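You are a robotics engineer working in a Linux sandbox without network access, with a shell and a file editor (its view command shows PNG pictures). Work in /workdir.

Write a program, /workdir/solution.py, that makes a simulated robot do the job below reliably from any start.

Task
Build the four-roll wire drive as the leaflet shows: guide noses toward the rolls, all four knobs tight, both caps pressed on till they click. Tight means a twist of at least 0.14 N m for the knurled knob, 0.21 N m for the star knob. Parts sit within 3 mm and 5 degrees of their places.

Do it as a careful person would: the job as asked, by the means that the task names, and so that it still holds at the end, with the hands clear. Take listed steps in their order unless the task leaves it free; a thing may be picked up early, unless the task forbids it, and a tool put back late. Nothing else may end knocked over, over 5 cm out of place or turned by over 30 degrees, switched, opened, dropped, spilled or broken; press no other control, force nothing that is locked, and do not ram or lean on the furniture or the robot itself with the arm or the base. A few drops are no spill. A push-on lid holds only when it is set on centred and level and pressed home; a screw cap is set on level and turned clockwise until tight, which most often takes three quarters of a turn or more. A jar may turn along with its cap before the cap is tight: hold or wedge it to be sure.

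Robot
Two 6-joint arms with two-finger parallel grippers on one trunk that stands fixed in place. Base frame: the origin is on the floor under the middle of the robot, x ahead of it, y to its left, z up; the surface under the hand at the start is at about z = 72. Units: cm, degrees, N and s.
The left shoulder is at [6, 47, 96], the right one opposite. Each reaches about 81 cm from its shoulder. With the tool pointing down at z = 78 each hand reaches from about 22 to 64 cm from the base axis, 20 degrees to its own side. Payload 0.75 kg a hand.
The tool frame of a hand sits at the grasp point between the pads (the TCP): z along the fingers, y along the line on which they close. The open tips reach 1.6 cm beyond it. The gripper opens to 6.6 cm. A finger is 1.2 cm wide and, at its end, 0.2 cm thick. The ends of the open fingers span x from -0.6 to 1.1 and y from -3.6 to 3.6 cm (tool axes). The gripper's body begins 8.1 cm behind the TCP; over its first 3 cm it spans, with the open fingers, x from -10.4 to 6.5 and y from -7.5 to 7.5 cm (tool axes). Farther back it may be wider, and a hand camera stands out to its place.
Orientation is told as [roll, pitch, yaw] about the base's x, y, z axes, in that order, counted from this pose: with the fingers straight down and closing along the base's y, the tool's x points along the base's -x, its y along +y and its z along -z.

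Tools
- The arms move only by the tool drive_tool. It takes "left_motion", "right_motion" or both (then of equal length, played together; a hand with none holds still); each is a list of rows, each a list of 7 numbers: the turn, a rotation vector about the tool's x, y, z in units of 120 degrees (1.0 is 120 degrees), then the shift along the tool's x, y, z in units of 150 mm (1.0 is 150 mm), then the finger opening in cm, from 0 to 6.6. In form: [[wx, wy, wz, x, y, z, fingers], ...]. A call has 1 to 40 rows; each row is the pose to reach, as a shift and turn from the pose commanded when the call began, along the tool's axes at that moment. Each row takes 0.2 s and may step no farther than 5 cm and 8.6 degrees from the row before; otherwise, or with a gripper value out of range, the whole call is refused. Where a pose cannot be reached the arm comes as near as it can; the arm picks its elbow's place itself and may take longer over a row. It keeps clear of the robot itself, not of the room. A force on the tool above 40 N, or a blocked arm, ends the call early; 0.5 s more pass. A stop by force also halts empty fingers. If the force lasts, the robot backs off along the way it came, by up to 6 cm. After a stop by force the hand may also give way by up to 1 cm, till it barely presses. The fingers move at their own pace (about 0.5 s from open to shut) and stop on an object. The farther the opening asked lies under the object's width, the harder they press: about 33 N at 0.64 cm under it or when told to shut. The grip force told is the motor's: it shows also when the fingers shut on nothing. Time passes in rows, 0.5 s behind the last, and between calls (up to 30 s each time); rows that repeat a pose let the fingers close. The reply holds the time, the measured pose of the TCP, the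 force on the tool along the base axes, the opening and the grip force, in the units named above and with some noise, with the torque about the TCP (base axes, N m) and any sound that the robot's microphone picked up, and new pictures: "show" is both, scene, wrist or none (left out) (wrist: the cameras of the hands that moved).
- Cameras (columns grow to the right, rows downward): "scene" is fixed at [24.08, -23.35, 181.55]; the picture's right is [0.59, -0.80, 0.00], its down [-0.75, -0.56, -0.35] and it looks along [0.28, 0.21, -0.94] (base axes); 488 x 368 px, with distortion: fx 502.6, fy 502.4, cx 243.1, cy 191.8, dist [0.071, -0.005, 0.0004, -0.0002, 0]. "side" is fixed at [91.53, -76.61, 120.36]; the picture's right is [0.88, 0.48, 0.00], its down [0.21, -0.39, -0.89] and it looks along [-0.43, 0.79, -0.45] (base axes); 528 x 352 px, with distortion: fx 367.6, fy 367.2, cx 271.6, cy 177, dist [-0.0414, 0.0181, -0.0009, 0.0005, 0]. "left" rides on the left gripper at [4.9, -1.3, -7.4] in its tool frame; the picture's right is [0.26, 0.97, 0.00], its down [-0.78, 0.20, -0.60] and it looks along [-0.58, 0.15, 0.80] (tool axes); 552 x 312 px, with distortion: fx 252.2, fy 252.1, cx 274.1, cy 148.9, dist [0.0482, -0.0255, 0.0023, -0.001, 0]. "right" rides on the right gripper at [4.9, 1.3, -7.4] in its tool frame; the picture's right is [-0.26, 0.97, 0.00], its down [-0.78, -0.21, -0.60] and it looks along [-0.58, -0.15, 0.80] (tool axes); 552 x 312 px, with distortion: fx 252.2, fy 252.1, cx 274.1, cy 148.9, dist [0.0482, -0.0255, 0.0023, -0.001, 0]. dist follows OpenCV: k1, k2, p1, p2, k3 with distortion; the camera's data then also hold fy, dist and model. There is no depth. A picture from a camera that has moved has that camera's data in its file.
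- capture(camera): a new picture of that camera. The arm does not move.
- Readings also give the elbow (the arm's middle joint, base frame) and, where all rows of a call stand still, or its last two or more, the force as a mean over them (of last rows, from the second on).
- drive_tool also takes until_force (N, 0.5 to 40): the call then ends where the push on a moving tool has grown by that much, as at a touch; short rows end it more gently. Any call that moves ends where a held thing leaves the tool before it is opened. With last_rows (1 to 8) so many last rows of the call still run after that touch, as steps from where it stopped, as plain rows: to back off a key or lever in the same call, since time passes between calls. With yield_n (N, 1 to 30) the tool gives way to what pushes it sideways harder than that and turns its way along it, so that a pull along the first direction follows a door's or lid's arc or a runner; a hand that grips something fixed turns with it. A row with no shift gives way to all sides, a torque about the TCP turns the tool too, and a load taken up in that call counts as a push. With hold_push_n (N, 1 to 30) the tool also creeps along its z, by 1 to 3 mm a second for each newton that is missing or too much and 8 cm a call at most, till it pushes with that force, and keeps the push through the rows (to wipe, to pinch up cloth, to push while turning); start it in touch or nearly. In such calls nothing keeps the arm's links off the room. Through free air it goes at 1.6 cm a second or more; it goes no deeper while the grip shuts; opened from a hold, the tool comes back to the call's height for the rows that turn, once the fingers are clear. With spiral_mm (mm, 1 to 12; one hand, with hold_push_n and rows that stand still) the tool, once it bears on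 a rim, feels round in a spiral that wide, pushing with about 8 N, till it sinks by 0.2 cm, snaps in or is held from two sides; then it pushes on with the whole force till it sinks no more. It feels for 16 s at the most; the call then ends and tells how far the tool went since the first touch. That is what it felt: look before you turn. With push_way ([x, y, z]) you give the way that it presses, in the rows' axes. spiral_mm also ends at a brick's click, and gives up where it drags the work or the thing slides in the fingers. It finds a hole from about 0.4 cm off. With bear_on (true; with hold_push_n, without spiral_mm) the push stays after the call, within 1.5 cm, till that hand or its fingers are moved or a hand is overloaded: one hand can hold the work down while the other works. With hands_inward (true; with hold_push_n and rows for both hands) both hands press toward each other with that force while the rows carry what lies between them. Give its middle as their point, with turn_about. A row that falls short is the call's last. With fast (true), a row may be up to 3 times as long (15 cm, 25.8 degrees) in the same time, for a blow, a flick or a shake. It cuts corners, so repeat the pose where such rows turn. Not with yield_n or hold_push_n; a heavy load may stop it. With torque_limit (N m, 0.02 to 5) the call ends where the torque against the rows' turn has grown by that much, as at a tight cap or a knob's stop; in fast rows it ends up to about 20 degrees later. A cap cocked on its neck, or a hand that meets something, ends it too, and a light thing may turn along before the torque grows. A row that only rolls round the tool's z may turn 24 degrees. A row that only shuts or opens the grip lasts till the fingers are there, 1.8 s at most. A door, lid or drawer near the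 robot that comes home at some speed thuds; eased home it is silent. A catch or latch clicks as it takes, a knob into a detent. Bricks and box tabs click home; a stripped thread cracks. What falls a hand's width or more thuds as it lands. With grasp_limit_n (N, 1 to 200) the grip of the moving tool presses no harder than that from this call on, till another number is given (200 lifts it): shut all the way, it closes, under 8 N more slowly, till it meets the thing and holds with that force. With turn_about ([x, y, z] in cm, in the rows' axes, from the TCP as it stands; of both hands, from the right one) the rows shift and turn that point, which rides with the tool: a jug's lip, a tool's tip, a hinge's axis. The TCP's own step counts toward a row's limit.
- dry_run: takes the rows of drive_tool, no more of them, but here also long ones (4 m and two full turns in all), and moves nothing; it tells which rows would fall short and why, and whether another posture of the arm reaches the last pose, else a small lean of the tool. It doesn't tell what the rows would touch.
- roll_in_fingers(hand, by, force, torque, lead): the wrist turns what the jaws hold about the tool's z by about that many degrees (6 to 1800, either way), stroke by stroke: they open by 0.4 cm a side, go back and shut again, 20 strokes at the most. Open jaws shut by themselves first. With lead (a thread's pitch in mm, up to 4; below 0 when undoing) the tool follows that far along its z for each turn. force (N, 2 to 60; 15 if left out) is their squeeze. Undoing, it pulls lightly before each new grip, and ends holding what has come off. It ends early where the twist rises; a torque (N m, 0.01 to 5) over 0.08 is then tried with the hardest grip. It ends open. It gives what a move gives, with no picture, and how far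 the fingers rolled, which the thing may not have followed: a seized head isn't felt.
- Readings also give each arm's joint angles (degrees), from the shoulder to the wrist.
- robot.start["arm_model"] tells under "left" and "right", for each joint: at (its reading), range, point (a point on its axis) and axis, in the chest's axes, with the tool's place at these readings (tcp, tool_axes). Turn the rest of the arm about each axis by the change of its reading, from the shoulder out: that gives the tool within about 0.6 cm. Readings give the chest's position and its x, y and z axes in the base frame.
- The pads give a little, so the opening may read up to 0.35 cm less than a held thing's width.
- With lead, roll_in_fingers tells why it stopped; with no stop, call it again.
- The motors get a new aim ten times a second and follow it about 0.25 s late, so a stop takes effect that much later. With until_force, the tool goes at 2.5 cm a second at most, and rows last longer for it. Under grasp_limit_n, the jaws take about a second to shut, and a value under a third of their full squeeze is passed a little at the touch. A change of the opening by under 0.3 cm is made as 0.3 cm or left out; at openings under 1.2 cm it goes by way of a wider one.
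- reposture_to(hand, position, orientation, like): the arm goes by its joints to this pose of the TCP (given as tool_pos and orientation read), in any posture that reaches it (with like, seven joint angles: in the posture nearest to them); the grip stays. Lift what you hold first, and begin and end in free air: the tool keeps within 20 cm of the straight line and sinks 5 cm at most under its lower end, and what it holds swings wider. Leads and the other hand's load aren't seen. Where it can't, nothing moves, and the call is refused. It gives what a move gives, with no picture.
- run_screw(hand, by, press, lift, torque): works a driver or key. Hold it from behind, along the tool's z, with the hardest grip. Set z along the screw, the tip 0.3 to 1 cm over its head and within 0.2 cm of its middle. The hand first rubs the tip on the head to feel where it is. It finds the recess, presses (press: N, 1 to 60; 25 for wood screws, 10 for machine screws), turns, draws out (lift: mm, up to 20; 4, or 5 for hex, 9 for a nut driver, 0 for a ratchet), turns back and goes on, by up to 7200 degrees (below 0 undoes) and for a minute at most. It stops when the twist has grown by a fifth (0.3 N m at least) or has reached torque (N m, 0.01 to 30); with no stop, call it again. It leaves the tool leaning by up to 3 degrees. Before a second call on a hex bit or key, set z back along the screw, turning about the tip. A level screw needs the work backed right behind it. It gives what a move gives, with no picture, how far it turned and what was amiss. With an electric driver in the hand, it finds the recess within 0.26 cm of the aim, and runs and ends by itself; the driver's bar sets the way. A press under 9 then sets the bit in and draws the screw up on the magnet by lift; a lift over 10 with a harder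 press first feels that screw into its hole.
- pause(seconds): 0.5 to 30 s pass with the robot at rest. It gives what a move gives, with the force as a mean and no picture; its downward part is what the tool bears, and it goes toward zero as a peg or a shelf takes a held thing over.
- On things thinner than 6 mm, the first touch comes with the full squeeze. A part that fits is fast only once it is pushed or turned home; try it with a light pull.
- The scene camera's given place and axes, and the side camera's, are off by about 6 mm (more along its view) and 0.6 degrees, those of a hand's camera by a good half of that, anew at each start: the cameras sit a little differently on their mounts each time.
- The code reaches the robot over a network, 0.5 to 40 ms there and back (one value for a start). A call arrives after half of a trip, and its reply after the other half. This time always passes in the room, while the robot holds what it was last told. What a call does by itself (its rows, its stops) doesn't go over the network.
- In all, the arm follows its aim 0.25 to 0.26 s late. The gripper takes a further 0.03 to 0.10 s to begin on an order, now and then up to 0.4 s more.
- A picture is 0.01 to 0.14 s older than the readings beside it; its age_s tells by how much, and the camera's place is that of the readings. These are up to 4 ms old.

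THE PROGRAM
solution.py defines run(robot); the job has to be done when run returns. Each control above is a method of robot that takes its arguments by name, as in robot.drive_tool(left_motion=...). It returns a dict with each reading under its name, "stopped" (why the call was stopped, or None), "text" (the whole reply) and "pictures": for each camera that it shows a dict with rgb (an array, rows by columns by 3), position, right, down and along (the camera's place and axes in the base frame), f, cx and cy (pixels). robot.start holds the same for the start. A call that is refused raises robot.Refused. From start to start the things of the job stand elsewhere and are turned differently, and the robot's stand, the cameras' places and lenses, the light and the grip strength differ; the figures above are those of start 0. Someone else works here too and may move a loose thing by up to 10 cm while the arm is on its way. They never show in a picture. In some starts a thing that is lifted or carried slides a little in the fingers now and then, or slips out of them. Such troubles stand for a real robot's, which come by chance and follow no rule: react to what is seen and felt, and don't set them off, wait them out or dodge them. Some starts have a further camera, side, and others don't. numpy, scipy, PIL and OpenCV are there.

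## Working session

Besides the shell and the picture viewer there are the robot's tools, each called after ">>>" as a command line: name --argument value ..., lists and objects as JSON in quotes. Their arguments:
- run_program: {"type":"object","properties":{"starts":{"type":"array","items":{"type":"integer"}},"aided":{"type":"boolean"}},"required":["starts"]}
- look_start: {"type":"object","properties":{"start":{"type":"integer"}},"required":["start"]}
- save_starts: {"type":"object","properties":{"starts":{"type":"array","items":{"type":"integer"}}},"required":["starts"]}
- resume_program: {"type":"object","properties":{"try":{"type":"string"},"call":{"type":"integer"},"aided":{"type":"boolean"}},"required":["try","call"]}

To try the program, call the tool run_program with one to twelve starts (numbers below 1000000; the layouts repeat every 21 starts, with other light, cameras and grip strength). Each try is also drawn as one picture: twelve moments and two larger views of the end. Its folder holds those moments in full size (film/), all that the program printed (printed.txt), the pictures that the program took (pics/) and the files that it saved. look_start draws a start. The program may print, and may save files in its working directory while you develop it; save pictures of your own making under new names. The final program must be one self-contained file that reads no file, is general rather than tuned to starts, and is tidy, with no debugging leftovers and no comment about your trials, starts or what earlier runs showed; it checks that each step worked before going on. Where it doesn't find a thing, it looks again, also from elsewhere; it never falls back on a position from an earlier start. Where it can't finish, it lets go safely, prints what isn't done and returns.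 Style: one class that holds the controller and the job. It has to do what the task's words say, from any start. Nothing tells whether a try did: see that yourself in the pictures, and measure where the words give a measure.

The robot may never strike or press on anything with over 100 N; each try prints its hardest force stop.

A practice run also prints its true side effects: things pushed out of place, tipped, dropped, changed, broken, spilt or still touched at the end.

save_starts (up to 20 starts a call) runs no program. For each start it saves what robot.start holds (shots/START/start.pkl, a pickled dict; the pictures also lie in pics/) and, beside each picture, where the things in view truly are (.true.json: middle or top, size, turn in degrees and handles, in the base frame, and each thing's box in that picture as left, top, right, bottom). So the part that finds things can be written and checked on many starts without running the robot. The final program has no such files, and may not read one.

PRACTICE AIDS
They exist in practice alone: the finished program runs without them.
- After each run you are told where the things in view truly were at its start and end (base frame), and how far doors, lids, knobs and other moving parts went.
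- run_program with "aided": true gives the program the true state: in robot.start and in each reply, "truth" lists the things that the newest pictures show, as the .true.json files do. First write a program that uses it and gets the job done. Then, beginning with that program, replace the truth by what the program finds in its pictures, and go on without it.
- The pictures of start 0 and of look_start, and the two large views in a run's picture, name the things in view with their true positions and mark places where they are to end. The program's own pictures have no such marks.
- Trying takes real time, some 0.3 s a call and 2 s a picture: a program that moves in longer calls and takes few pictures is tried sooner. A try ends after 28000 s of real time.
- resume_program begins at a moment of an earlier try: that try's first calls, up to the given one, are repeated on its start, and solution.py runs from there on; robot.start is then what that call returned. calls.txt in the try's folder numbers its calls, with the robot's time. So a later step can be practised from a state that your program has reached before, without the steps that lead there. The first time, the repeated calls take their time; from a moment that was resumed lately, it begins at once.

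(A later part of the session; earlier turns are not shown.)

```bash
cd /workdir; sed -n 1,340p src/g_job.py
```

```text
    # ------------------------------------------------------------ finding the parts

    def loose(self, name):
        return [part for part in self.parts if part.kind == name and not part.placed]

    def missing(self):
        return Counter(name for name, _ in STEPS) - Counter(part.kind for part in self.parts)

    def forget(self, part):
        self.parts = [other for other in self.parts if other is not part]
        self.last_places.append(part.T[:2, 3])

    def toned(self, view, subject=None):
        """The view with its tones, and with all known things but its subject masked."""
        view = self.among(view, subject)
        view.blockers += self.fixtures()
        read_tones(view)
        return view

    def survey_poses(self, cells):
        """Poses high over the table, each with its arm and the cells that its camera would see."""
        fixtures = self.fixtures(1.)
        for arm in self.arms:
            for x, y, tilt, turn in np.ndindex(4, 6, 2, 2):
                target = np.array([36 + 10 * x, (9 * y - 4) * arm.side, TABLE])
                T = self.viewpoint(arm, target, self.bearing(arm, target) * (.3 + .5 * turn), -14 * tilt * DEG, 30)
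                if reach_margin(joints_for(arm, T)) > 6:
                    view = SimpleNamespace(T=T @ arm.mount, **arm.lens)
                    eye = view.T[:3, 3]
                    steep = np.linalg.norm(cells - eye, axis=1) < 1.55 * (eye[2] - TABLE)
                    blocked = hidden(cells, eye, fixtures + self.finger_solids(T, 6.6, .6))
                    yield arm, T, in_frame(view, cells, 22) & steep & ~blocked

    def take_stock(self, clues, fallen):
        """Add the missing parts from the clues, those with the most support first."""
        middles = np.array([middle_of(name, T) for _, name, T in clues]).reshape(-1, 3)
        alike = (cdist(middles, middles) < 1.5) & np.equal.outer(*[[clue[1] for clue in clues]] * 2)
        scores = np.array([clue[0] for clue in clues])
        support = alike @ scores + scores
        for i in np.argsort(-support):
            _, name, T = clues[i]
            room = min(distance(apply(frame, (*middles[i, :2], TABLE + .3)), block)
                       for frame, blocks in self.obstacles() for block in blocks)
            if support[i] > .15 and name in self.missing() and room > .7 - .4 * fallen:
                self.parts.append(SimpleNamespace(kind=name, T=T, placed=False, fallen=fallen, support=support[i], nose=.5))

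    def survey(self):
        """Look over the table, always where least has been seen, until every part is accounted for.
        A part that has gone astray may have fallen over."""
        cells = np.array([(x, y, TABLE + 1) for x in range(24, 79, 2) for y in range(-58, 59, 2)])
        kinds, fallen, self.surveyed = self.missing(), self.surveyed, True
        need = np.exp(-(np.abs((cells[:, :2] - (52, 0)) / (24, 46)) ** 4).sum(1))
        for place in self.last_places:
            need += 20 * np.exp(-(np.linalg.norm(cells[:, :2] - place, axis=1) / 10) ** 2)
        poses, known, clues, arm = list(self.survey_poses(cells)), self.parts, [], self.right
        for _ in range(24):
            arm, T, seen = poses.pop(np.argmax([need[seen].sum() * (1 + .5 * (its is arm)) for its, _, seen in poses]))
            self.make_room(arm)
            self.travel(arm, T, 88., grips=6.6, rest=1, show='wrist')
            self.parts = list(known)
            clues += spot_parts(self.toned(self.look(arm)), kinds, fallen)
            need[seen] *= .2
            self.take_stock(clues, fallen)
            doubtful = [part.T[:2, 3] for part in self.parts[len(known):] if part.support < .35]
            say('survey', arm.name, T[:3, 3], len(self.parts), np.array([p.support for p in self.parts[len(known):]]))
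            if not self.missing():
                if not doubtful:
                    break
                for place in doubtful:
                    need += 3 * np.exp(-(np.linalg.norm(cells[:, :2] - place, axis=1) / 4) ** 2)

    def changed_places(self):
        """Where the scene has changed since the step began, nearest to the latest loss first. Each change is
        given by the places that it may stand for: on the plate, on the parts there, or on the table."""
        view, found = self.scene(), []
        view.T = pose(self.plate[:3, 3] - self.plate_guess[:3, 3]) @ view.T
        for pixel in changes(self.reference, view):
            high, top, low = (on_level(view, pixel, self.plate[2, 3] + z)[0] for z in (1.1, 3., 1.1 - PLATE_HEIGHT))
            outside = distance(apply(inv(self.plate), high) - 3.5 * UP, PLATE_BLOCKS[0])
            if outside < 25 and low[0] > 24:
                found.append([high] * int(outside < 1.5) + [top] * int(outside < -1.5) + [low] * int(outside > -1.5))
        loss = self.last_places[-1] if self.last_places else self.plate[:2, 3]
        return sorted(found, key=lambda places: np.linalg.norm(places[0][:2] - loss))

    def account_for_parts(self, name):
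        """Find the missing parts. A lost one of this kind is sought on the plate, then all over the table,
        and last among other things, wherever the scene has changed."""
        changed = self.changed_places() if self.surveyed and name in self.missing() else []
        for places in [places for places in changed if places[0][2] > self.plate[2, 3]]:
            self.rescue(name, places)
        if self.missing():
            self.survey()
        for places in [places for places in changed if places[0][2] < self.plate[2, 3]][:3]:
            self.rescue(name, places)
        self.last_places = []

    def find_part(self, part, views, reach, turns=(0,)):
        """Fit a part near where it is thought to stand, searching in the last of the views."""
        views, name, fits = [self.among(view, part) for view in views], part.kind, []
        guesses = [turned(name, part.T, turn * DEG) for turn in turns]
        for T in search_pose(views[-1], part_model(name), guesses, reach)[:3]:
            fits.append(fit_resting(views, name, T, .2, (5, 3, 2), at_rest(name, lifted(T, part.T[2, 3] - T[2, 3]))))
        return best_fit(fits)

    def overlook(self, arm, part, headings, steepest=-6):
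        """Look at a part from near by: steeply, and from the first of the headings that the arm can take."""
        middle, obstacles = part.T[:3, 3] + part.T[:3, 2], self.obstacles()
        poses = [self.viewpoint(arm, middle, heading, tilt * DEG, distance)
                 for heading in headings for tilt in range(steepest, 49, 6) for distance in (16, 19)]
        merits = self.rate(arm, poses, 6.6, obstacles)
        self.make_room(arm)
        self.reach(arm, poses[np.argmax(np.minimum(merits, .6))], grips=6.6, show='wrist')
        return self.look(arm)

    def examine(self, part):
        """Tell how a part lies that may have fallen over, looking from more sides while that is unclear."""
        name, arm = part.kind, self.left if part.T[1, 3] > 0 else self.right
        poses = list(rest_poses(name, middle_of(name, part.T), True))
        axes, scores = np.array([T[:3, 2] for T in poses]), np.zeros(len(poses))
        for count, side in enumerate((-45, 45, 0, -80, 80)):
            headings = self.bearing(arm, part.T[:3, 3]) + side * DEG * np.array([1, .7, .4])
            view = self.toned(self.overlook(arm, part, headings, 18 if count > 1 else -6), part)
            fits = [weigh_pose(view, name, T) for T in poses]
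            scores += [fit.score for fit in fits]
            best = scores.argmax()
            lead = scores[best] - scores[axes @ axes[best] < .75].max()
            say('examine', name, axes[best], 'lead %.2f share %.2f like %.2f' % (lead, fits[best].share, fits[best].like), truth_of(self, part))
            if count and lead > .25:
                break
        if scores[best] < .6 * (count + 1):
            self.parts = [other for other in self.parts if other.placed]
            raise RuntimeError('it is not where it was seen')
        part.T, part.fallen = fits[best].T, False

    def inspect(self, plan):
        """Find the plan's part from near by, and a guide's nose, if need be from other sides; returns the view."""
        arm, part = plan.arm, plan.part
        turns = range(-30, 31, 6) if KINDS[part.kind].period or part.kind == 'star' or not upright(part.T) else (0,)
        for sides in ((0,), (60, -60, 30, -30), (-60, 60, -30, 30)):
            view = self.overlook(arm, part, heading_of(plan.pick) + np.multiply(sides, DEG))
            fit = best_fit([self.find_part(part, [view], 40, np.add(turns, half))
                            for half in ((0, 180) if part.kind == 'arm' else (0,))])
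            toned = self.toned(view, part)
            like = likeness(toned, part.kind, fit.T)[0]
            say('first', round(fit.share, 2), fit.count, round(like, 2), sh(inv(part.T) @ fit.T))
            if fit.share < .5 or like < .03:
                self.forget(part)
                raise RuntimeError('it is not where it was seen')
            part.T, end = fit.T, upright(fit.T) and NOSE.get(part.kind)
            if end:
                part.nose += nose_sign(toned, part.T, end) - nose_sign(toned, part.T, -end)
                say('nose %.2f' % part.nose)
                if part.nose < 0:
                    part.T, part.nose = turned(part.kind, part.T, np.pi), -part.nose
            if not end or part.nose > 1.2:
                break
        return view

    # ------------------------------------------------------------ picking up

    def pick(self, plan, first):
        arm, part = plan.arm, plan.part
        planned, opening = part.T, plan.width + 1.4 + 2.2 * abs(plan.skew)
        self.reach(arm, lifted(plan.pick, headroom(part, plan.pick) + .6), grips=opening, show='wrist')
        second = self.look(arm)
        fit = fit_resting([self.among(view, part) for view in (first, second)], part.kind, part.T, .3, (6, 4, 3, 2))
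        say('second', round(fit.share, 2), fit.count, sh(inv(part.T) @ fit.T))
        if fit.share < .65:  # where the two views disagree, the nearer one counts
            alone = self.find_part(part, [second], 16)
            say('alone', round(alone.share, 2), alone.count, sh(inv(part.T) @ alone.T))
            fit = alone if alone.share > .82 else fit
        if fit.share < .5:
            raise RuntimeError('it is not seen between the fingers')
        part.T, round_ = fit.T, not KINDS[part.kind].period and abs(fit.T[2, 2]) > .9
        goal = (pose(part.T[:3, 3] - planned[:3, 3]) if round_ else part.T @ inv(planned)) @ plan.pick
        arm.square, self.sounds = inv(goal) @ part.T @ flat(0, 0, 0, plan.skew), ''
        self.grip(arm, part, goal, plan.width, 2.2 * abs(plan.skew))

    def grip(self, arm, part, goal, width, slack=0.):
        """Bring the open fingers down to a pose beside a part and shut them on it."""
        above, opening = lifted(goal, headroom(part, goal) + .4), arm.grip
        miss = self.hover(arm, above, arm.square[:3, 3], .12, 3)
        self.slide(arm, lifted(above, miss[2]), goal, 6)
        say('down miss', self.tool(arm)[:3, 3] - goal[:3, 3])
        if self.tool(arm)[2, 3] > goal[2, 3] + .45:
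            raise RuntimeError('the fingers did not get down beside it')
        self.fingers(arm, 0)
        say('width', arm.width, self.reply[arm.name + '_finger_force'], self.tool(arm)[:3, 3] - goal[:3, 3])
        if not -.45 < arm.width - width < .25 + slack:
            self.fingers(arm, opening)
            raise RuntimeError('the grip has the wrong width')
        arm.part, arm.held = part, self.between_pads(arm, inv(self.tool(arm)) @ part.T)

    def rescue(self, name, places):
        """If a missing part of this kind lies near one of the places, in whatever way, set it on a free spot."""
        middle = np.mean(places, 0)
        arms = [arm for arm in self.arms if np.linalg.norm((middle - arm.shoulder)[:2]) < 78]
        if name not in self.missing() or not arms:
            return
        part = SimpleNamespace(kind=name, T=pose(middle - UP), placed=False, fallen=True, nose=.5)
        self.stage = 'rescue ' + name
        views = [self.anchor(self.overlook(arm, part, self.bearing(arm, middle) + side * DEG * np.array([1, .7, .4])))
                 for arm in arms for side in (-40, 0, 40)]
        fit = fit_stray([self.among(view, part) for view in views], name, places, self.obstacles())
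        part.T = fit.T
        say('stray', name, '%.2f' % fit.overall, middle_of(name, fit.T), fit.T[:3, 2], truth_of(self, part))
        if fit.overall < .63:
            return
        plan = self.plan_tip(part)
        say('rescue merit %.2f' % plan.merit)
        if plan.merit < -.8:
            raise LookupError('it has fallen where no hand can get at it')
        self.make_room(plan.arm)
        self.reach(plan.arm, lifted(plan.pick, headroom(part, plan.pick) + .6), grips=plan.width + 1.1)
        plan.arm.square = inv(plan.pick) @ part.T
        self.grip(plan.arm, part, plan.pick, plan.width)
        self.parts.append(part)
        self.put_down(plan.arm, [plan.goal])

    def fetch(self, name, goal):
        """Take a part of this kind in a grip that suits the goal, by way of the table if need be."""
        for _ in range(9):
            if self.last_places or not self.loose(name):
                self.account_for_parts(name)
            if not self.loose(name):
                self.parts = [part for part in self.parts if part.placed]
                raise LookupError('it is nowhere to be seen')
            for part in self.loose(name):
                if part.fallen:
                    self.examine(part)
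            rough = self.plan_leg(name, goal)
            self.stage = 'pick ' + name
            view = self.inspect(rough)
            plan = self.plan_move(rough.part, rough.goal, [rough.arm])
            say('plan', rough.part.kind, rough.arm.name, 'relay' * (rough.goal is not goal), 'tip' * (not upright(rough.part.T)), '%.2f %.2f' % (rough.merit, plan.merit))
            if plan.merit > min(rough.merit - .2, .3):
                self.pick(plan, view)
                if plan.goal is goal:
                    return plan.arm
                self.stage = 'relay ' + name
                plan.part.fallen = not upright(plan.part.T)
                self.put_down(plan.arm, [plan.goal])
        raise RuntimeError('no grip suits its place')

    @staticmethod
    def between_pads(arm, held):
        """A pose in the hand as the pads allow it: centred between them and pivoted only about their axis."""
        turn = held[:3, :3] @ arm.square[:3, :3].T
        return pose((held[0, 3], arm.square[1, 3], held[2, 3]),
                    about(1, np.arctan2(turn[0, 2] - turn[2, 0], turn[0, 0] + turn[2, 2])) @ arm.square[:3, :3])

    @staticmethod
    def hold_errors(arm):
        """The ways in which the held part may lie off its pose in the hand, as columns in its own axes."""
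        name, across = arm.part.kind, arm.held[1, :3] * (1, 1, 0)
        axes, pad = np.c_[np.cross(across, UP), across, UP], UP * (KINDS[name].low + .4)
        ways = np.block([[axes, np.cross(pad, axes.T).T], [0 * axes, axes]])
        return ways * spread((.25, .04, .25), (.6, 3, .5 if name in GUIDES else 4))

    # ------------------------------------------------------------ lining up

    def side_view(self, worker):
        """Pose from which the free hand's camera best sees the held part across the working camera's view."""
        arm, tool, part = self.other(worker), self.tool(worker), worker.part
        point = part.T[:3, 3]
        own = (tool @ worker.mount)[:2, 3] - point[:2]
        busy = np.vstack([apply(lifted(tool, dz), hand_points(worker.width, worker.side)[0]) for dz in (0, -3)])
        solids = self.finger_solids(tool, worker.width) + self.solids(part)
        poses = [self.viewpoint(arm, point, self.bearing(arm, point) + turn * DEG, tilt * DEG, distance)
                 for turn in range(-45, 46, 15) for tilt in (32, 42) for distance in (20, 23, 26, 30)]
        best = None, 0
        for T, merit in zip(poses, self.rate(arm, poses, 6.6, self.obstacles())):
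            if merit > .4 and cdist(apply(T, hand_points(6.6, arm.side)[0]), busy).min() > 3.5:
                eye = (T @ arm.mount)[:3, 3]
                way = eye - point
                across = abs(own[0] * way[1] - own[1] * way[0]) / np.linalg.norm(own) / np.linalg.norm(way)
                E, own_solids = part_edges(part.kind, apply(inv(part.T), eye))
                E = E[~hidden(E[:, :3], apply(inv(part.T), eye), own_solids)]
                worth = across * (~hidden(apply(part.T, E[:, :3]), eye, solids)).sum() ** .5 / np.linalg.norm(way)
                if worth > best[1]:
                    best = T, worth
        return best[0]

    def anchor(self, view):
        """Correct a view's pose by the plate in it."""
        fit = fit_pose([self.among(view)], plate_model, self.plate, spread(.1, .2), (4, 3, 2))
        say('plate', view.arm.name, round(fit.share, 2), fit.count, sh(inv(self.plate) @ fit.T))
        if fit.share > .6:
            view.T = self.plate @ inv(fit.T) @ view.T
        return view

    def both_views(self, arm):
        """Pictures of the free hand's camera, brought to the side if it can be, and of the working hand's."""
        other = self.other(arm)
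        side = self.side_view(arm) if other.parked and arm.part else None
        if side is not None:
            self.travel(other, side, grips=6.6, rest=1, show='wrist')
        return [self.anchor(self.look(one)) for one in (other, arm) if not one.parked]

    def measure_hold(self, arm, views, suspect):
        """See how the part lies in the hand, searching wider if it may have slid."""
        part, errors, model = arm.part, self.hold_errors(arm), part_model(arm.part.kind)
        hand, tool = views[-1].T @ inv(arm.mount), views[-1].tool
        guess, prior = hand @ arm.held, hand @ self.between_pads(arm, arm.held)
        views = [self.among(view, part) for view in views]
        fit = fit_pose(views, model, guess, errors, (7, 5, 3, 2), prior)
        say('hold', round(fit.share, 2), fit.count, sh(inv(guess) @ fit.T), sh(inv(tool) @ fit.T)[:3])
        if fit.share < (.8 if suspect else .66):
            shifts = np.linspace(-2.4, 2.4, 5)
            starts = [prior @ step(errors @ (x, 0, z, 0, pivot, 0)) for x in shifts for z in shifts for pivot in (-4, 0, 4)]
            wide = best_fit([fit_pose(views, model, T, errors, (5, 3, 2)) for T in starts])
            say('wide', round(wide.share, 2), wide.count, sh(inv(guess) @ wide.T))
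            fit = wide if wide.share > max(fit.share + .12, .66) else fit
        if fit.share > .5:
            arm.held, part.T = inv(tool) @ fit.T, fit.T
        return fit.share > .5

    def on_axle(self, seat, name, views):
        """The seat of a part that goes on a pressure arm's axle, moved to where that axle is seen."""
        base = min((part for part in self.parts if part.kind == name), key=lambda p: np.linalg.norm(gap(seat, p.T)[:3]))
        fit = fit_pose([self.among(view, base) for view in views], part_model(name), base.T,
                       spread((.1, .15, .03), (.2, .2, 2)), (4, 3, 2))
        say('base', round(fit.share, 2), fit.count, sh(inv(base.T) @ fit.T))
        if fit.share > .6:
            base.T = flat(*fit.T[:2, 3], base.T[2, 3], yaw_of(fit.T))
        return pose(np.r_[base.T[:2, 3] - seat[:2, 3], 0]) @ seat

    # ------------------------------------------------------------ setting down

    @staticmethod
    def height(arm, seat):
        return arm.part.T[2, 3] - seat[2, 3]

    def lower(self, arm, seat, depth=0.):
        """Lower the held part toward its seat in short steps until it is there or stops; its height is returned."""
        goal = seat @ inv(arm.held)
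        while True:
            before = self.height(arm, seat)
            after = max(before - .5, depth - .3)
```

```bash
cd /workdir; sed -n 341,660p src/g_job.py; cat src/x_dev.py
```

```text
            self.slide(arm, lifted(goal, before), lifted(goal, after), 3)
            height = self.height(arm, seat)
            say('  h %.2f' % after, sh(inv(seat) @ arm.part.T), self.reply[arm.name + '_force'])
            if height < depth + .1 or before - height < .15:
                return height

    def relax(self, arm):
        """Take the load off an arm whose part bears on something."""
        arm.way = np.zeros(6)
        self.send(arm, [self.aim(arm, arm.q, 0)] * 2)

    def let_go(self, arm, T):
        """Open as wide as there is room and rise, leaving the part at the pose T."""
        self.relax(arm)
        part, tool, opening = arm.part, self.tool(arm), arm.width + .85
        part.T, arm.part = T, None
        way_up, obstacles = [lifted(tool, dz) for dz in range(4)], self.obstacles(part)
        for _ in range(3):
            opening += .6 * (self.clearance(arm, way_up, opening + .6, obstacles).min() > .2)
        self.fingers(arm, min(opening, 6.6))
        say('release', opening, self.tool(arm)[:3, 3] - tool[:3, 3])
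        self.glide(arm, lifted(tool, KINDS[part.kind].height + 1.5))

    def put_down(self, arm, goals):
        """Set the held part on the table, at the best of the goals or else at any free place."""
        part, name = arm.part, arm.part.kind
        seat = self.best_seat(arm, goals) if goals else None
        if seat is None:
            spots, level = self.free_spots(part), pose(R=at_rest(name, part.T)[:3, :3])
            spots = spots[np.argsort(np.linalg.norm(spots[:, :2] - (38, 4 * arm.side), axis=1))[:40:4]]
            turns = range(0, 360, 20) if KINDS[name].period or not upright(level) else (0,)
            seat = self.best_seat(arm, [grounded(name, flat(*spot, turn * DEG) @ level)
                                        for spot in spots for turn in turns], -np.inf)
        self.make_room(arm)
        self.reach(arm, lifted(seat @ inv(arm.held), 1.2))
        self.lower(arm, seat, -.5)
        self.let_go(arm, grounded(name, at_rest(name, part.T)))

    def seek_hole(self, arm):
        """Feel round under a light push. The search has to end in a stop, which alone tells where the command is."""
        way = forward(arm, arm.command)[:3, :3].T @ -UP
        self.send(arm, [arm.command] * 2, hold_push_n=6, push_way=way.tolist(), spiral_mm=3)
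        if not self.reply['stopped']:
            self.slide(arm, self.tool(arm), lifted(self.tool(arm), -1), 12, until_force=1)

    def sink(self, arm, seat, point, drop, swing):
        """Lower the held part a little while the wrist alone draws one of its points over the seat and stirs it."""
        tool, J = self.tool(arm), forward(arm, arm.q, True)[1][:, 3:5]
        levers = J[:2] + np.cross(J[3:].T, apply(arm.part.T, point) - tool[:3, 3]).T[:2]
        miss = (apply(arm.part.T, point) - apply(seat, point))[:2]
        rows = np.arange(1, 41 if swing else 4)[:, None]
        track = -miss * max(1 - .05 / np.linalg.norm(miss), 0) * np.minimum(rows / 2, 1)
        sway = np.linalg.solve(levers, track.T).T + swing * np.sin(2 * np.pi * rows / (8, 10)) / np.linalg.norm(levers, axis=0)
        self.slide(arm, tool, lifted(tool, -drop), len(rows), sway)

    def feel_in(self, arm, seat, aside):
        """Come down over the seat and sink onto it. Where the part bears, it is stirred and then led in a spiral."""
        name = arm.part.kind
        depth = THREADS[name][0] if name in THREADS else CAP_REST if name == 'cap' else 0.
        point = np.array([(STUD_X + PIN_X) / 2 - AXLE_X if name == 'arm' else 0, 0, 0])
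        outward, along = (about(2, a)[:, 0] for a in (self.bearing(arm, seat[:3, 3]), heading_of(self.tool(arm))))
        aim = pose(aside * along - .04 * outward) @ seat  # a part that bears is pushed outward
        self.hover(arm, lifted(aim @ inv(arm.held), KINDS[name].entry + .4), apply(arm.held, point), .1)
        stalls, load, idle = 0, 0., self.reply[arm.name + '_force'][2]
        for _ in range(20):
            before = self.height(arm, seat)
            if stalls == 0:
                self.sink(arm, aim, point, min(.35 if name == 'arm' else .5, before - depth + .25), 0)
            elif stalls < 3 or name == 'arm':
                self.sink(arm, aim, point, np.clip((2.5 - load) / 6, -.3, .3), .12 + .04 * stalls)
            else:
                self.seek_hole(arm)
            height, load = self.height(arm, seat), self.reply[arm.name + '_force'][2] - idle
            miss = np.linalg.norm((apply(arm.part.T, point) - apply(seat, point))[:2])
            say('  h', stalls, sh(inv(seat) @ arm.part.T), '%.2f' % miss, self.reply[arm.name + '_force'], '%.1f' % load)
            if height < depth + (.17 if stalls else .1) or miss > .6:
                return miss < .45
            stalls = stalls + 1 if before - height < (.25 if load > 3 else .12) else 0
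            if stalls > 4:
                break
        return False

    def insert(self, arm, goal):
        """Bring the held part onto its seat, lining it up anew whenever it does not go on; the seat is returned."""
        part, name, seat, least = arm.part, arm.part.kind, None, -.45
        for attempt, aside in enumerate((0, 0, .12, -.12, 0, .2, -.2)):
            if seat is None:
                seat = self.best_seat(arm, [goal], least)
                if seat is None:
                    break
                self.make_room(arm)
                self.stage = 'over ' + name
                self.reach(arm, lifted(seat @ inv(arm.held), KINDS[name].entry + 1.))
            views = self.both_views(arm)
            if not self.measure_hold(arm, views, attempt > 0):
                break
            if name in ('press', 'cap'):
                seat = self.on_axle(seat, 'arm' if name == 'press' else 'press', views)
            merit = self.rate(arm, [seat @ inv(arm.held)], arm.width + .5, self.obstacles(part))[0]
            if merit < least:
                seat = None
                continue
            least = max(least, min(merit - .2, 0))
            self.stage = 'insert ' + name
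            if self.feel_in(arm, seat, aside) and self.secure(arm, seat) or not self.draw_off(arm, seat):
                say('seated', attempt, sh(inv(seat) @ part.T), truth_near(self, seat))
                return seat
        raise RuntimeError('it did not go onto its place')

    def draw_off(self, arm, seat):
        """Lift the held part straight off its seat; False if it holds fast there."""
        self.relax(arm)
        rise = KINDS[arm.part.kind].entry + 1. - self.height(arm, seat)
        return not self.clicked(arm.part) and self.glide(arm, lifted(self.tool(arm), rise), until_force=22)

    def secure(self, arm, seat):
        """Before the fingers open: a cap has to click, a knob to take on its thread, and a pressure arm, which can
        pivot in the fingers unfelt, to be seen on its seat."""
        if arm.part.kind == 'cap':
            return self.press_home(arm, seat)
        if arm.part.kind == 'arm':
            seen = self.measure_hold(arm, self.both_views(arm), True)
            say('home', seen, sh(inv(seat) @ arm.part.T))
            return seen and (np.abs(gap(seat, arm.part.T)) < spread(.3, 4)).all()
        return arm.part.kind not in THREADS or self.start_thread(arm, seat)

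    # ------------------------------------------------------------ the caps

    def clicked(self, part):
        return part.kind == 'cap' and ('snap' in self.sounds or 'click' in self.sounds)

    def press_home(self, arm, seat):
        """Press the cap straight down, harder step by step, till it clicks; between tries it may level itself."""
        for _ in range(3):
            for _ in range(16):
                felt = np.array(self.reply.get(arm.name + '_mean force', self.reply[arm.name + '_force']))
                say('push', felt, sh(inv(seat) @ arm.part.T), truth_near(self, seat)[-1:])
                if self.clicked(arm.part) or np.linalg.norm(felt) > 32:
                    break
                torques = forward(arm, arm.q, True)[1][:3].T @ np.r_[.5 * felt[:2], -3.] / 100
                self.send(arm, [arm.command + GIVE * torques] * 2)
            self.relax(arm)
            if self.clicked(arm.part):
                return True
            self.send(arm, [arm.command] * 4, [arm.width + .7] * 2 + [0] * 2)
        return False

    # ------------------------------------------------------------ the knobs

    def start_thread(self, arm, seat):
        """Give the held knob a first turn and try it with a light pull."""
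        axis, tool, arm.trim = pose(seat[:3, 3]), self.tool(arm), np.zeros(6)

        def at(angle, dz):
            return axis @ flat(0, 0, dz, angle * DEG) @ inv(axis) @ tool

        angles = np.arange(-20, 21, 4)
        merits = self.rate(arm, [at(a, 0) for a in angles], arm.width, self.obstacles(arm.part), 1.)
        first, *_, last = angles[(merits > min(merits[5] - .2, 0)) | (np.abs(angles) < 5)]
        turn = [at(a, -.3) for a in np.r_[last * ease(4), last + (first - last) * ease(8)]]
        self.follow(arm, [joints_for(arm, T) for T in turn])
        before = arm.part.T[2, 3]
        self.follow(arm, [joints_for(arm, at(first, dz)) for dz in (.2, .4, .6, .6)])
        rise = arm.part.T[2, 3] - before
        self.follow(arm, [joints_for(arm, at(first, dz)) for dz in (.3, 0, -.1)])
        say('thread', first, last, 'rise %.2f' % rise)
        return rise < .3

    def twist(self, arm, axis):
        """Torque on the hand about an upright axis, in N m."""
        lever = (self.tool(arm)[:3, 3] - axis) / 100
        return self.reply[arm.name + '_torque'][2] + np.cross(lever, self.reply[arm.name + '_force'])[2]

    def tighten(self, part):
        """Run a knob down its thread stroke by stroke, then nip it up in small steps till the twist is high enough."""
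        plan, (rest, pitch, tight) = self.plan_strokes(part), THREADS[part.kind]
        arm, axis, shape = plan.arm, part.T[:3, 3], KINDS[part.kind]
        say('strokes', arm.name, plan.tilt / DEG, plan.middle / DEG, plan.half / DEG)

        def at(angle):
            hold = grasp(part.kind, plan.middle + angle, plan.tilt)[0]
            return pose(axis + UP * max(rest - part.turns * pitch, .1)) @ hold

        def position():
            return wrap(heading_of(self.tool(arm)) - plan.middle)

        def sweep(end):
            start = position()
            angles = start + (end - start) * glide_in(int(abs(end - start) / (6 * DEG)) + 2)
            return [joints_for(arm, at(angle)) for angle in angles]

        def take_hold(angle):
            path = [arm.q] + sweep(angle)
            self.follow(arm, path + path[-1:] * 2, [shape.width + 1.] * (len(path) + 1) + [0])
            if arm.width < shape.width - .6:
                raise RuntimeError('the fingers missed it')
            return position()

        def nip():
            """Turn on in small steps; returns the highest twist that two steps in a row have shown."""
            half, twists = min(plan.half, 14 * DEG), [0.]
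            for angle in np.arange(take_hold(half), -half, -1.5 * DEG):
                self.follow(arm, [joints_for(arm, at(angle))] * 2)
                twists.append(self.twist(arm, axis) - np.median(idle))
                say(' nip %.1f %.1f twist %.2f idle %.2f' % (angle / DEG, position() / DEG, twists[-1], np.median(idle)), truth_near(self, part.T))
                if np.mean(twists[-2:]) > tight + .1 or twists[-1] > tight + .25:
                    break
            return np.convolve(twists, (.5, .5)).max()

        self.make_room(arm)
        self.reach(arm, lifted(at(0), shape.height + .3), grips=shape.width + 1.)
        miss = self.hover(arm, lifted(at(0), shape.height), np.zeros(3), .15, 2)
        self.slide(arm, lifted(at(0), shape.height + miss[2]), at(0))
        arm.trim, idle, gained, margin = np.zeros(6), [.1], 0., .12
        while gained < tight + margin:
            if part.turns > 12:
                raise RuntimeError('it turns without getting tight')
            start = take_hold(plan.half)
            free = self.follow(arm, sweep(-plan.half), torque_limit=tight + .11)
            part.turns += max(start - position(), 10 * DEG) / (2 * np.pi)
            say('stroke', free, 'turns %.2f' % part.turns, 'twist %.2f' % self.twist(arm, axis), self.reply[arm.name + '_force'], arm.width, truth_near(self, part.T))
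            if free and self.twist(arm, axis) < np.median(idle) + tight:
                idle.append(self.twist(arm, axis))
            else:
                gained, margin = max(gained, nip()), max(margin - .02, .04)
        nip()  # the twist is read with much noise, so it gets a last nip on top
        self.fingers(arm, shape.width + 1.)
        say('opened', truth_near(self, part.T))
        self.follow(arm, sweep(0))
        self.glide(arm, lifted(self.tool(arm), shape.height + 1.5))
        say('risen', truth_near(self, part.T))

    # ------------------------------------------------------------ the job

    def confirm(self, arm, part):
        """Whether a part that has been let go is seen on its seat, at the first or at a second look."""
        for second in (False, True):
            views = ([self.anchor(self.overlook(arm, part, heading_of(self.tool(arm)) + np.array([0, 30, -30]) * DEG))]
                     if second else self.both_views(arm)[::-1])
            fit = self.find_part(part, views, 6)
            say('confirm', second, round(fit.share, 2), fit.count, sh(inv(part.T) @ fit.T), truth_near(self, part.T))
            if fit.share > .56 and np.abs(gap(part.T, fit.T)[:3]).max() < .3:
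                return True
        return False

    def place(self, name, goal):
        """Fetch a part and leave it on its seat; one that is not seen to sit there is taken up and set again."""
        arm = self.fetch(name, goal)
        part = arm.part
        for attempt in range(3):
            seat, tool, width = self.insert(arm, goal), self.tool(arm), arm.width
            self.stage = 'release ' + name
            self.let_go(arm, seat)
            if name in THREADS or name == 'cap' or self.confirm(arm, part):
                break
            if attempt == 2:
                print(f'{NAMES[name]}: felt to be seated, but not seen clearly')
                break
            self.stage = 'regrip ' + name
            self.reach(arm, lifted(tool, KINDS[name].height + 1.), grips=width + 1.1)
            self.grip(arm, part, tool, width + .15)
            self.draw_off(arm, seat)
        part.placed, part.turns = True, 0.
        return part

    def mount(self, name, slot):
        """One step of the leaflet, begun anew after any setback."""
        part, patience, self.reference = None, 12, self.scene()
        while patience > 0:
            try:
                self.empty_hands()
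                part = part or self.place(name, self.plate @ pose(slot))
                if name in THREADS:
                    self.stage = 'tighten ' + name
                    self.tighten(part)
                return True
            except (RuntimeError, LookupError, ValueError, self.robot.Refused) as setback:
                print(f'{NAMES[name]}: {setback}')
                say('SETBACK', name, setback)
                self.stage = 'recover ' + name
                patience -= 4 if isinstance(setback, LookupError) else 1
        return False

    def empty_hands(self):
        """Put down what a hand still holds, and lift the fingers clear."""
        for arm in self.arms:
            if arm.part:
                self.put_down(arm, [])
            elif not arm.parked:
                self.fingers(arm, max(arm.grip, arm.width + .8))
                self.glide(arm, lifted(self.tool(arm), np.clip(CARRY_HEIGHT - self.tool(arm)[2, 3], 0, 5)))

    def withdraw(self):
        """Leave both hands empty and clear of the work."""
        for _ in range(3):
            try:
                self.empty_hands()
                for arm in self.arms:
                    self.park(arm)
                return
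            except (RuntimeError, ValueError, self.robot.Refused) as setback:
                print(f'Withdrawing: {setback}')

    def build(self):
        """The whole job. Whatever ends it, the hands let go and what is not done is told."""
        steps = list(STEPS)
        try:
            self.set_up()
            while steps and self.mount(*steps[0]):
                say('DONE', steps[0][0], self.reply['time'])
                steps.pop(0)
        except Exception as trouble:
            print(f'Giving up: {trouble!r}')
            say(__import__('traceback').format_exc())
        self.withdraw()
        print('Not done: ' + ', '.join(NAMES[name] for name, _ in steps) if steps else 'The wire drive is built.')


import os, pickle, base64, zlib
np.set_printoptions(precision=2,suppress=True,linewidth=220,floatmode='fixed')
def say(*a):
    if 'TAP' in globals():
        with open('say.txt','a') as f: print('[%d %.0fs]'%(len(TAP.log)-1,TAP.W.reply['time']),*a,file=f)
    else: print(*a)
def extra(W): return [l for l in W.reply['text'].split('\n') if not l.startswith(('left_','right_','time','chest','truth')) and 'joints allow' not in l]
def truth_near(W,T): return [(t['name'][:7],t['centre'],t['yaw'],t['tilt']) for t in W.reply.get('truth',[]) if np.hypot(*(t['centre'][:2]-T[:2,3]))<4.5 and abs(t['foot_top_z'][0]-T[2,3]-.4)<.9]
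def truth_of(W,p): return [(t['centre'],t['tilt']) for t in W.reply.get('truth',[]) if KIND[t['name']]==p.kind and np.hypot(*(t['centre'][:2]-p.T[:2,3]))<5]
KIND={'motor pinion':'pinion','inlet wire guide':'inlet','middle wire guide':'middle','outlet wire guide':'outlet','drive gear':'gear','drive roll':'drive','pressure arm':'arm','pressure roll':'press','knurled knob':'knurl','star knob':'star','axle cap':'cap'}
def truepose(t):
    k=KIND[t['name']];T=flat(*t['centre'][:2],t['foot_top_z'][0],(t['yaw']+90)*DEG)
    return T@pose({'inlet':(0,.65,0),'outlet':(0,-.65,0),'arm':(-3.45,0,0)}.get(k,(0,0,0)))
def sh(T): return np.r_[T[:3,3],Rotation.from_matrix(T[:3,:3]).as_euler('xyz',degrees=True)]
class Tap:
    def __init__(s,robot): s._r=robot;s.start=robot.start;s.Refused=robot.Refused;s.log=[('old',{},{},None)]*globals().get('CALL0',0)+[('start',{},robot.start,None)];s.W=None;s.truth={};s.states={}
    def __getattr__(s,name):
        f=getattr(s._r,name)
        def call(**k):
            W=s.W
            if s.log[-1][2].get('pictures') or name=='capture' or k.get('show'): s.states.setdefault(len(s.log)-1,s.state())
            o=f(**k);slim=dict(o,text='\n'.join(extra(SimpleNamespace(reply=o))),pictures={c:{a:b for a,b in p.items() if a!='rgb'} for c,p in (o.get('pictures') or {}).items()})
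            for c,p in (o.get('pictures') or {}).items(): os.makedirs('my',exist_ok=True);cv2.imwrite(f'my/{len(s.log):03d}_{c}.png',np.uint8(p['rgb'])[...,::-1])
            if 'truth' in o: slim['truth']=pickle.dumps(o['truth'])
            s.log.append((name,{a:np.float32(b) if 'motion' in a else b for a,b in k.items()},slim,dict(cal=W.calibration.copy(),parts=[(p.kind,p.T.copy()) for p in W.parts],held=[a.part and (a.part.kind,a.held.copy()) for a in W.arms],cmd=[a.command.copy() for a in W.arms],way=[a.way.copy() for a in W.arms],note=getattr(W,'stage',''))))
            if 'heard' in o.get('text',''): say('HEARD',[l for l in o['text'].split('\n') if 'heard' in l])
            if o.get('stopped') or 'out of reach' in o.get('text','') : say('STOPPED',o.get('stopped'),[l for l in o['text'].split('\n') if 'reach' in l])
            return o
        return call
    def state(s): return pickle.dumps({k:v for k,v in vars(s.W).items() if k not in ('robot','reply','trace','reference') and not callable(v)})
    def mark(s,label=''):
        s.states[len(s.log)-1]=s.state();print('== mark',len(s.log)-1,label,'t',s.W.reply['time'])
    def save(s): pickle.dump(s.log,open('log.pkl','wb'));pickle.dump(s.states,open('states.pkl','wb'))
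def begin(robot,state=None):
    R=globals()['TAP']=Tap(robot)
    if state is None: W=WireDrive(R)
    else:
        W=WireDrive.__new__(WireDrive);vars(W).update(pickle.loads(zlib.decompress(base64.b64decode(state))));W.robot=R;W.reply=robot.start;W.trace=[]
    R.W=W;return R,W
def run(robot):
    R,W=begin(robot,globals().get('STATE'))
    try: experiment(R,W)
    except Exception:
        import traceback;print(traceback.format_exc())
    R.mark('end');R.save()
def experiment(R,W): W.build()
```

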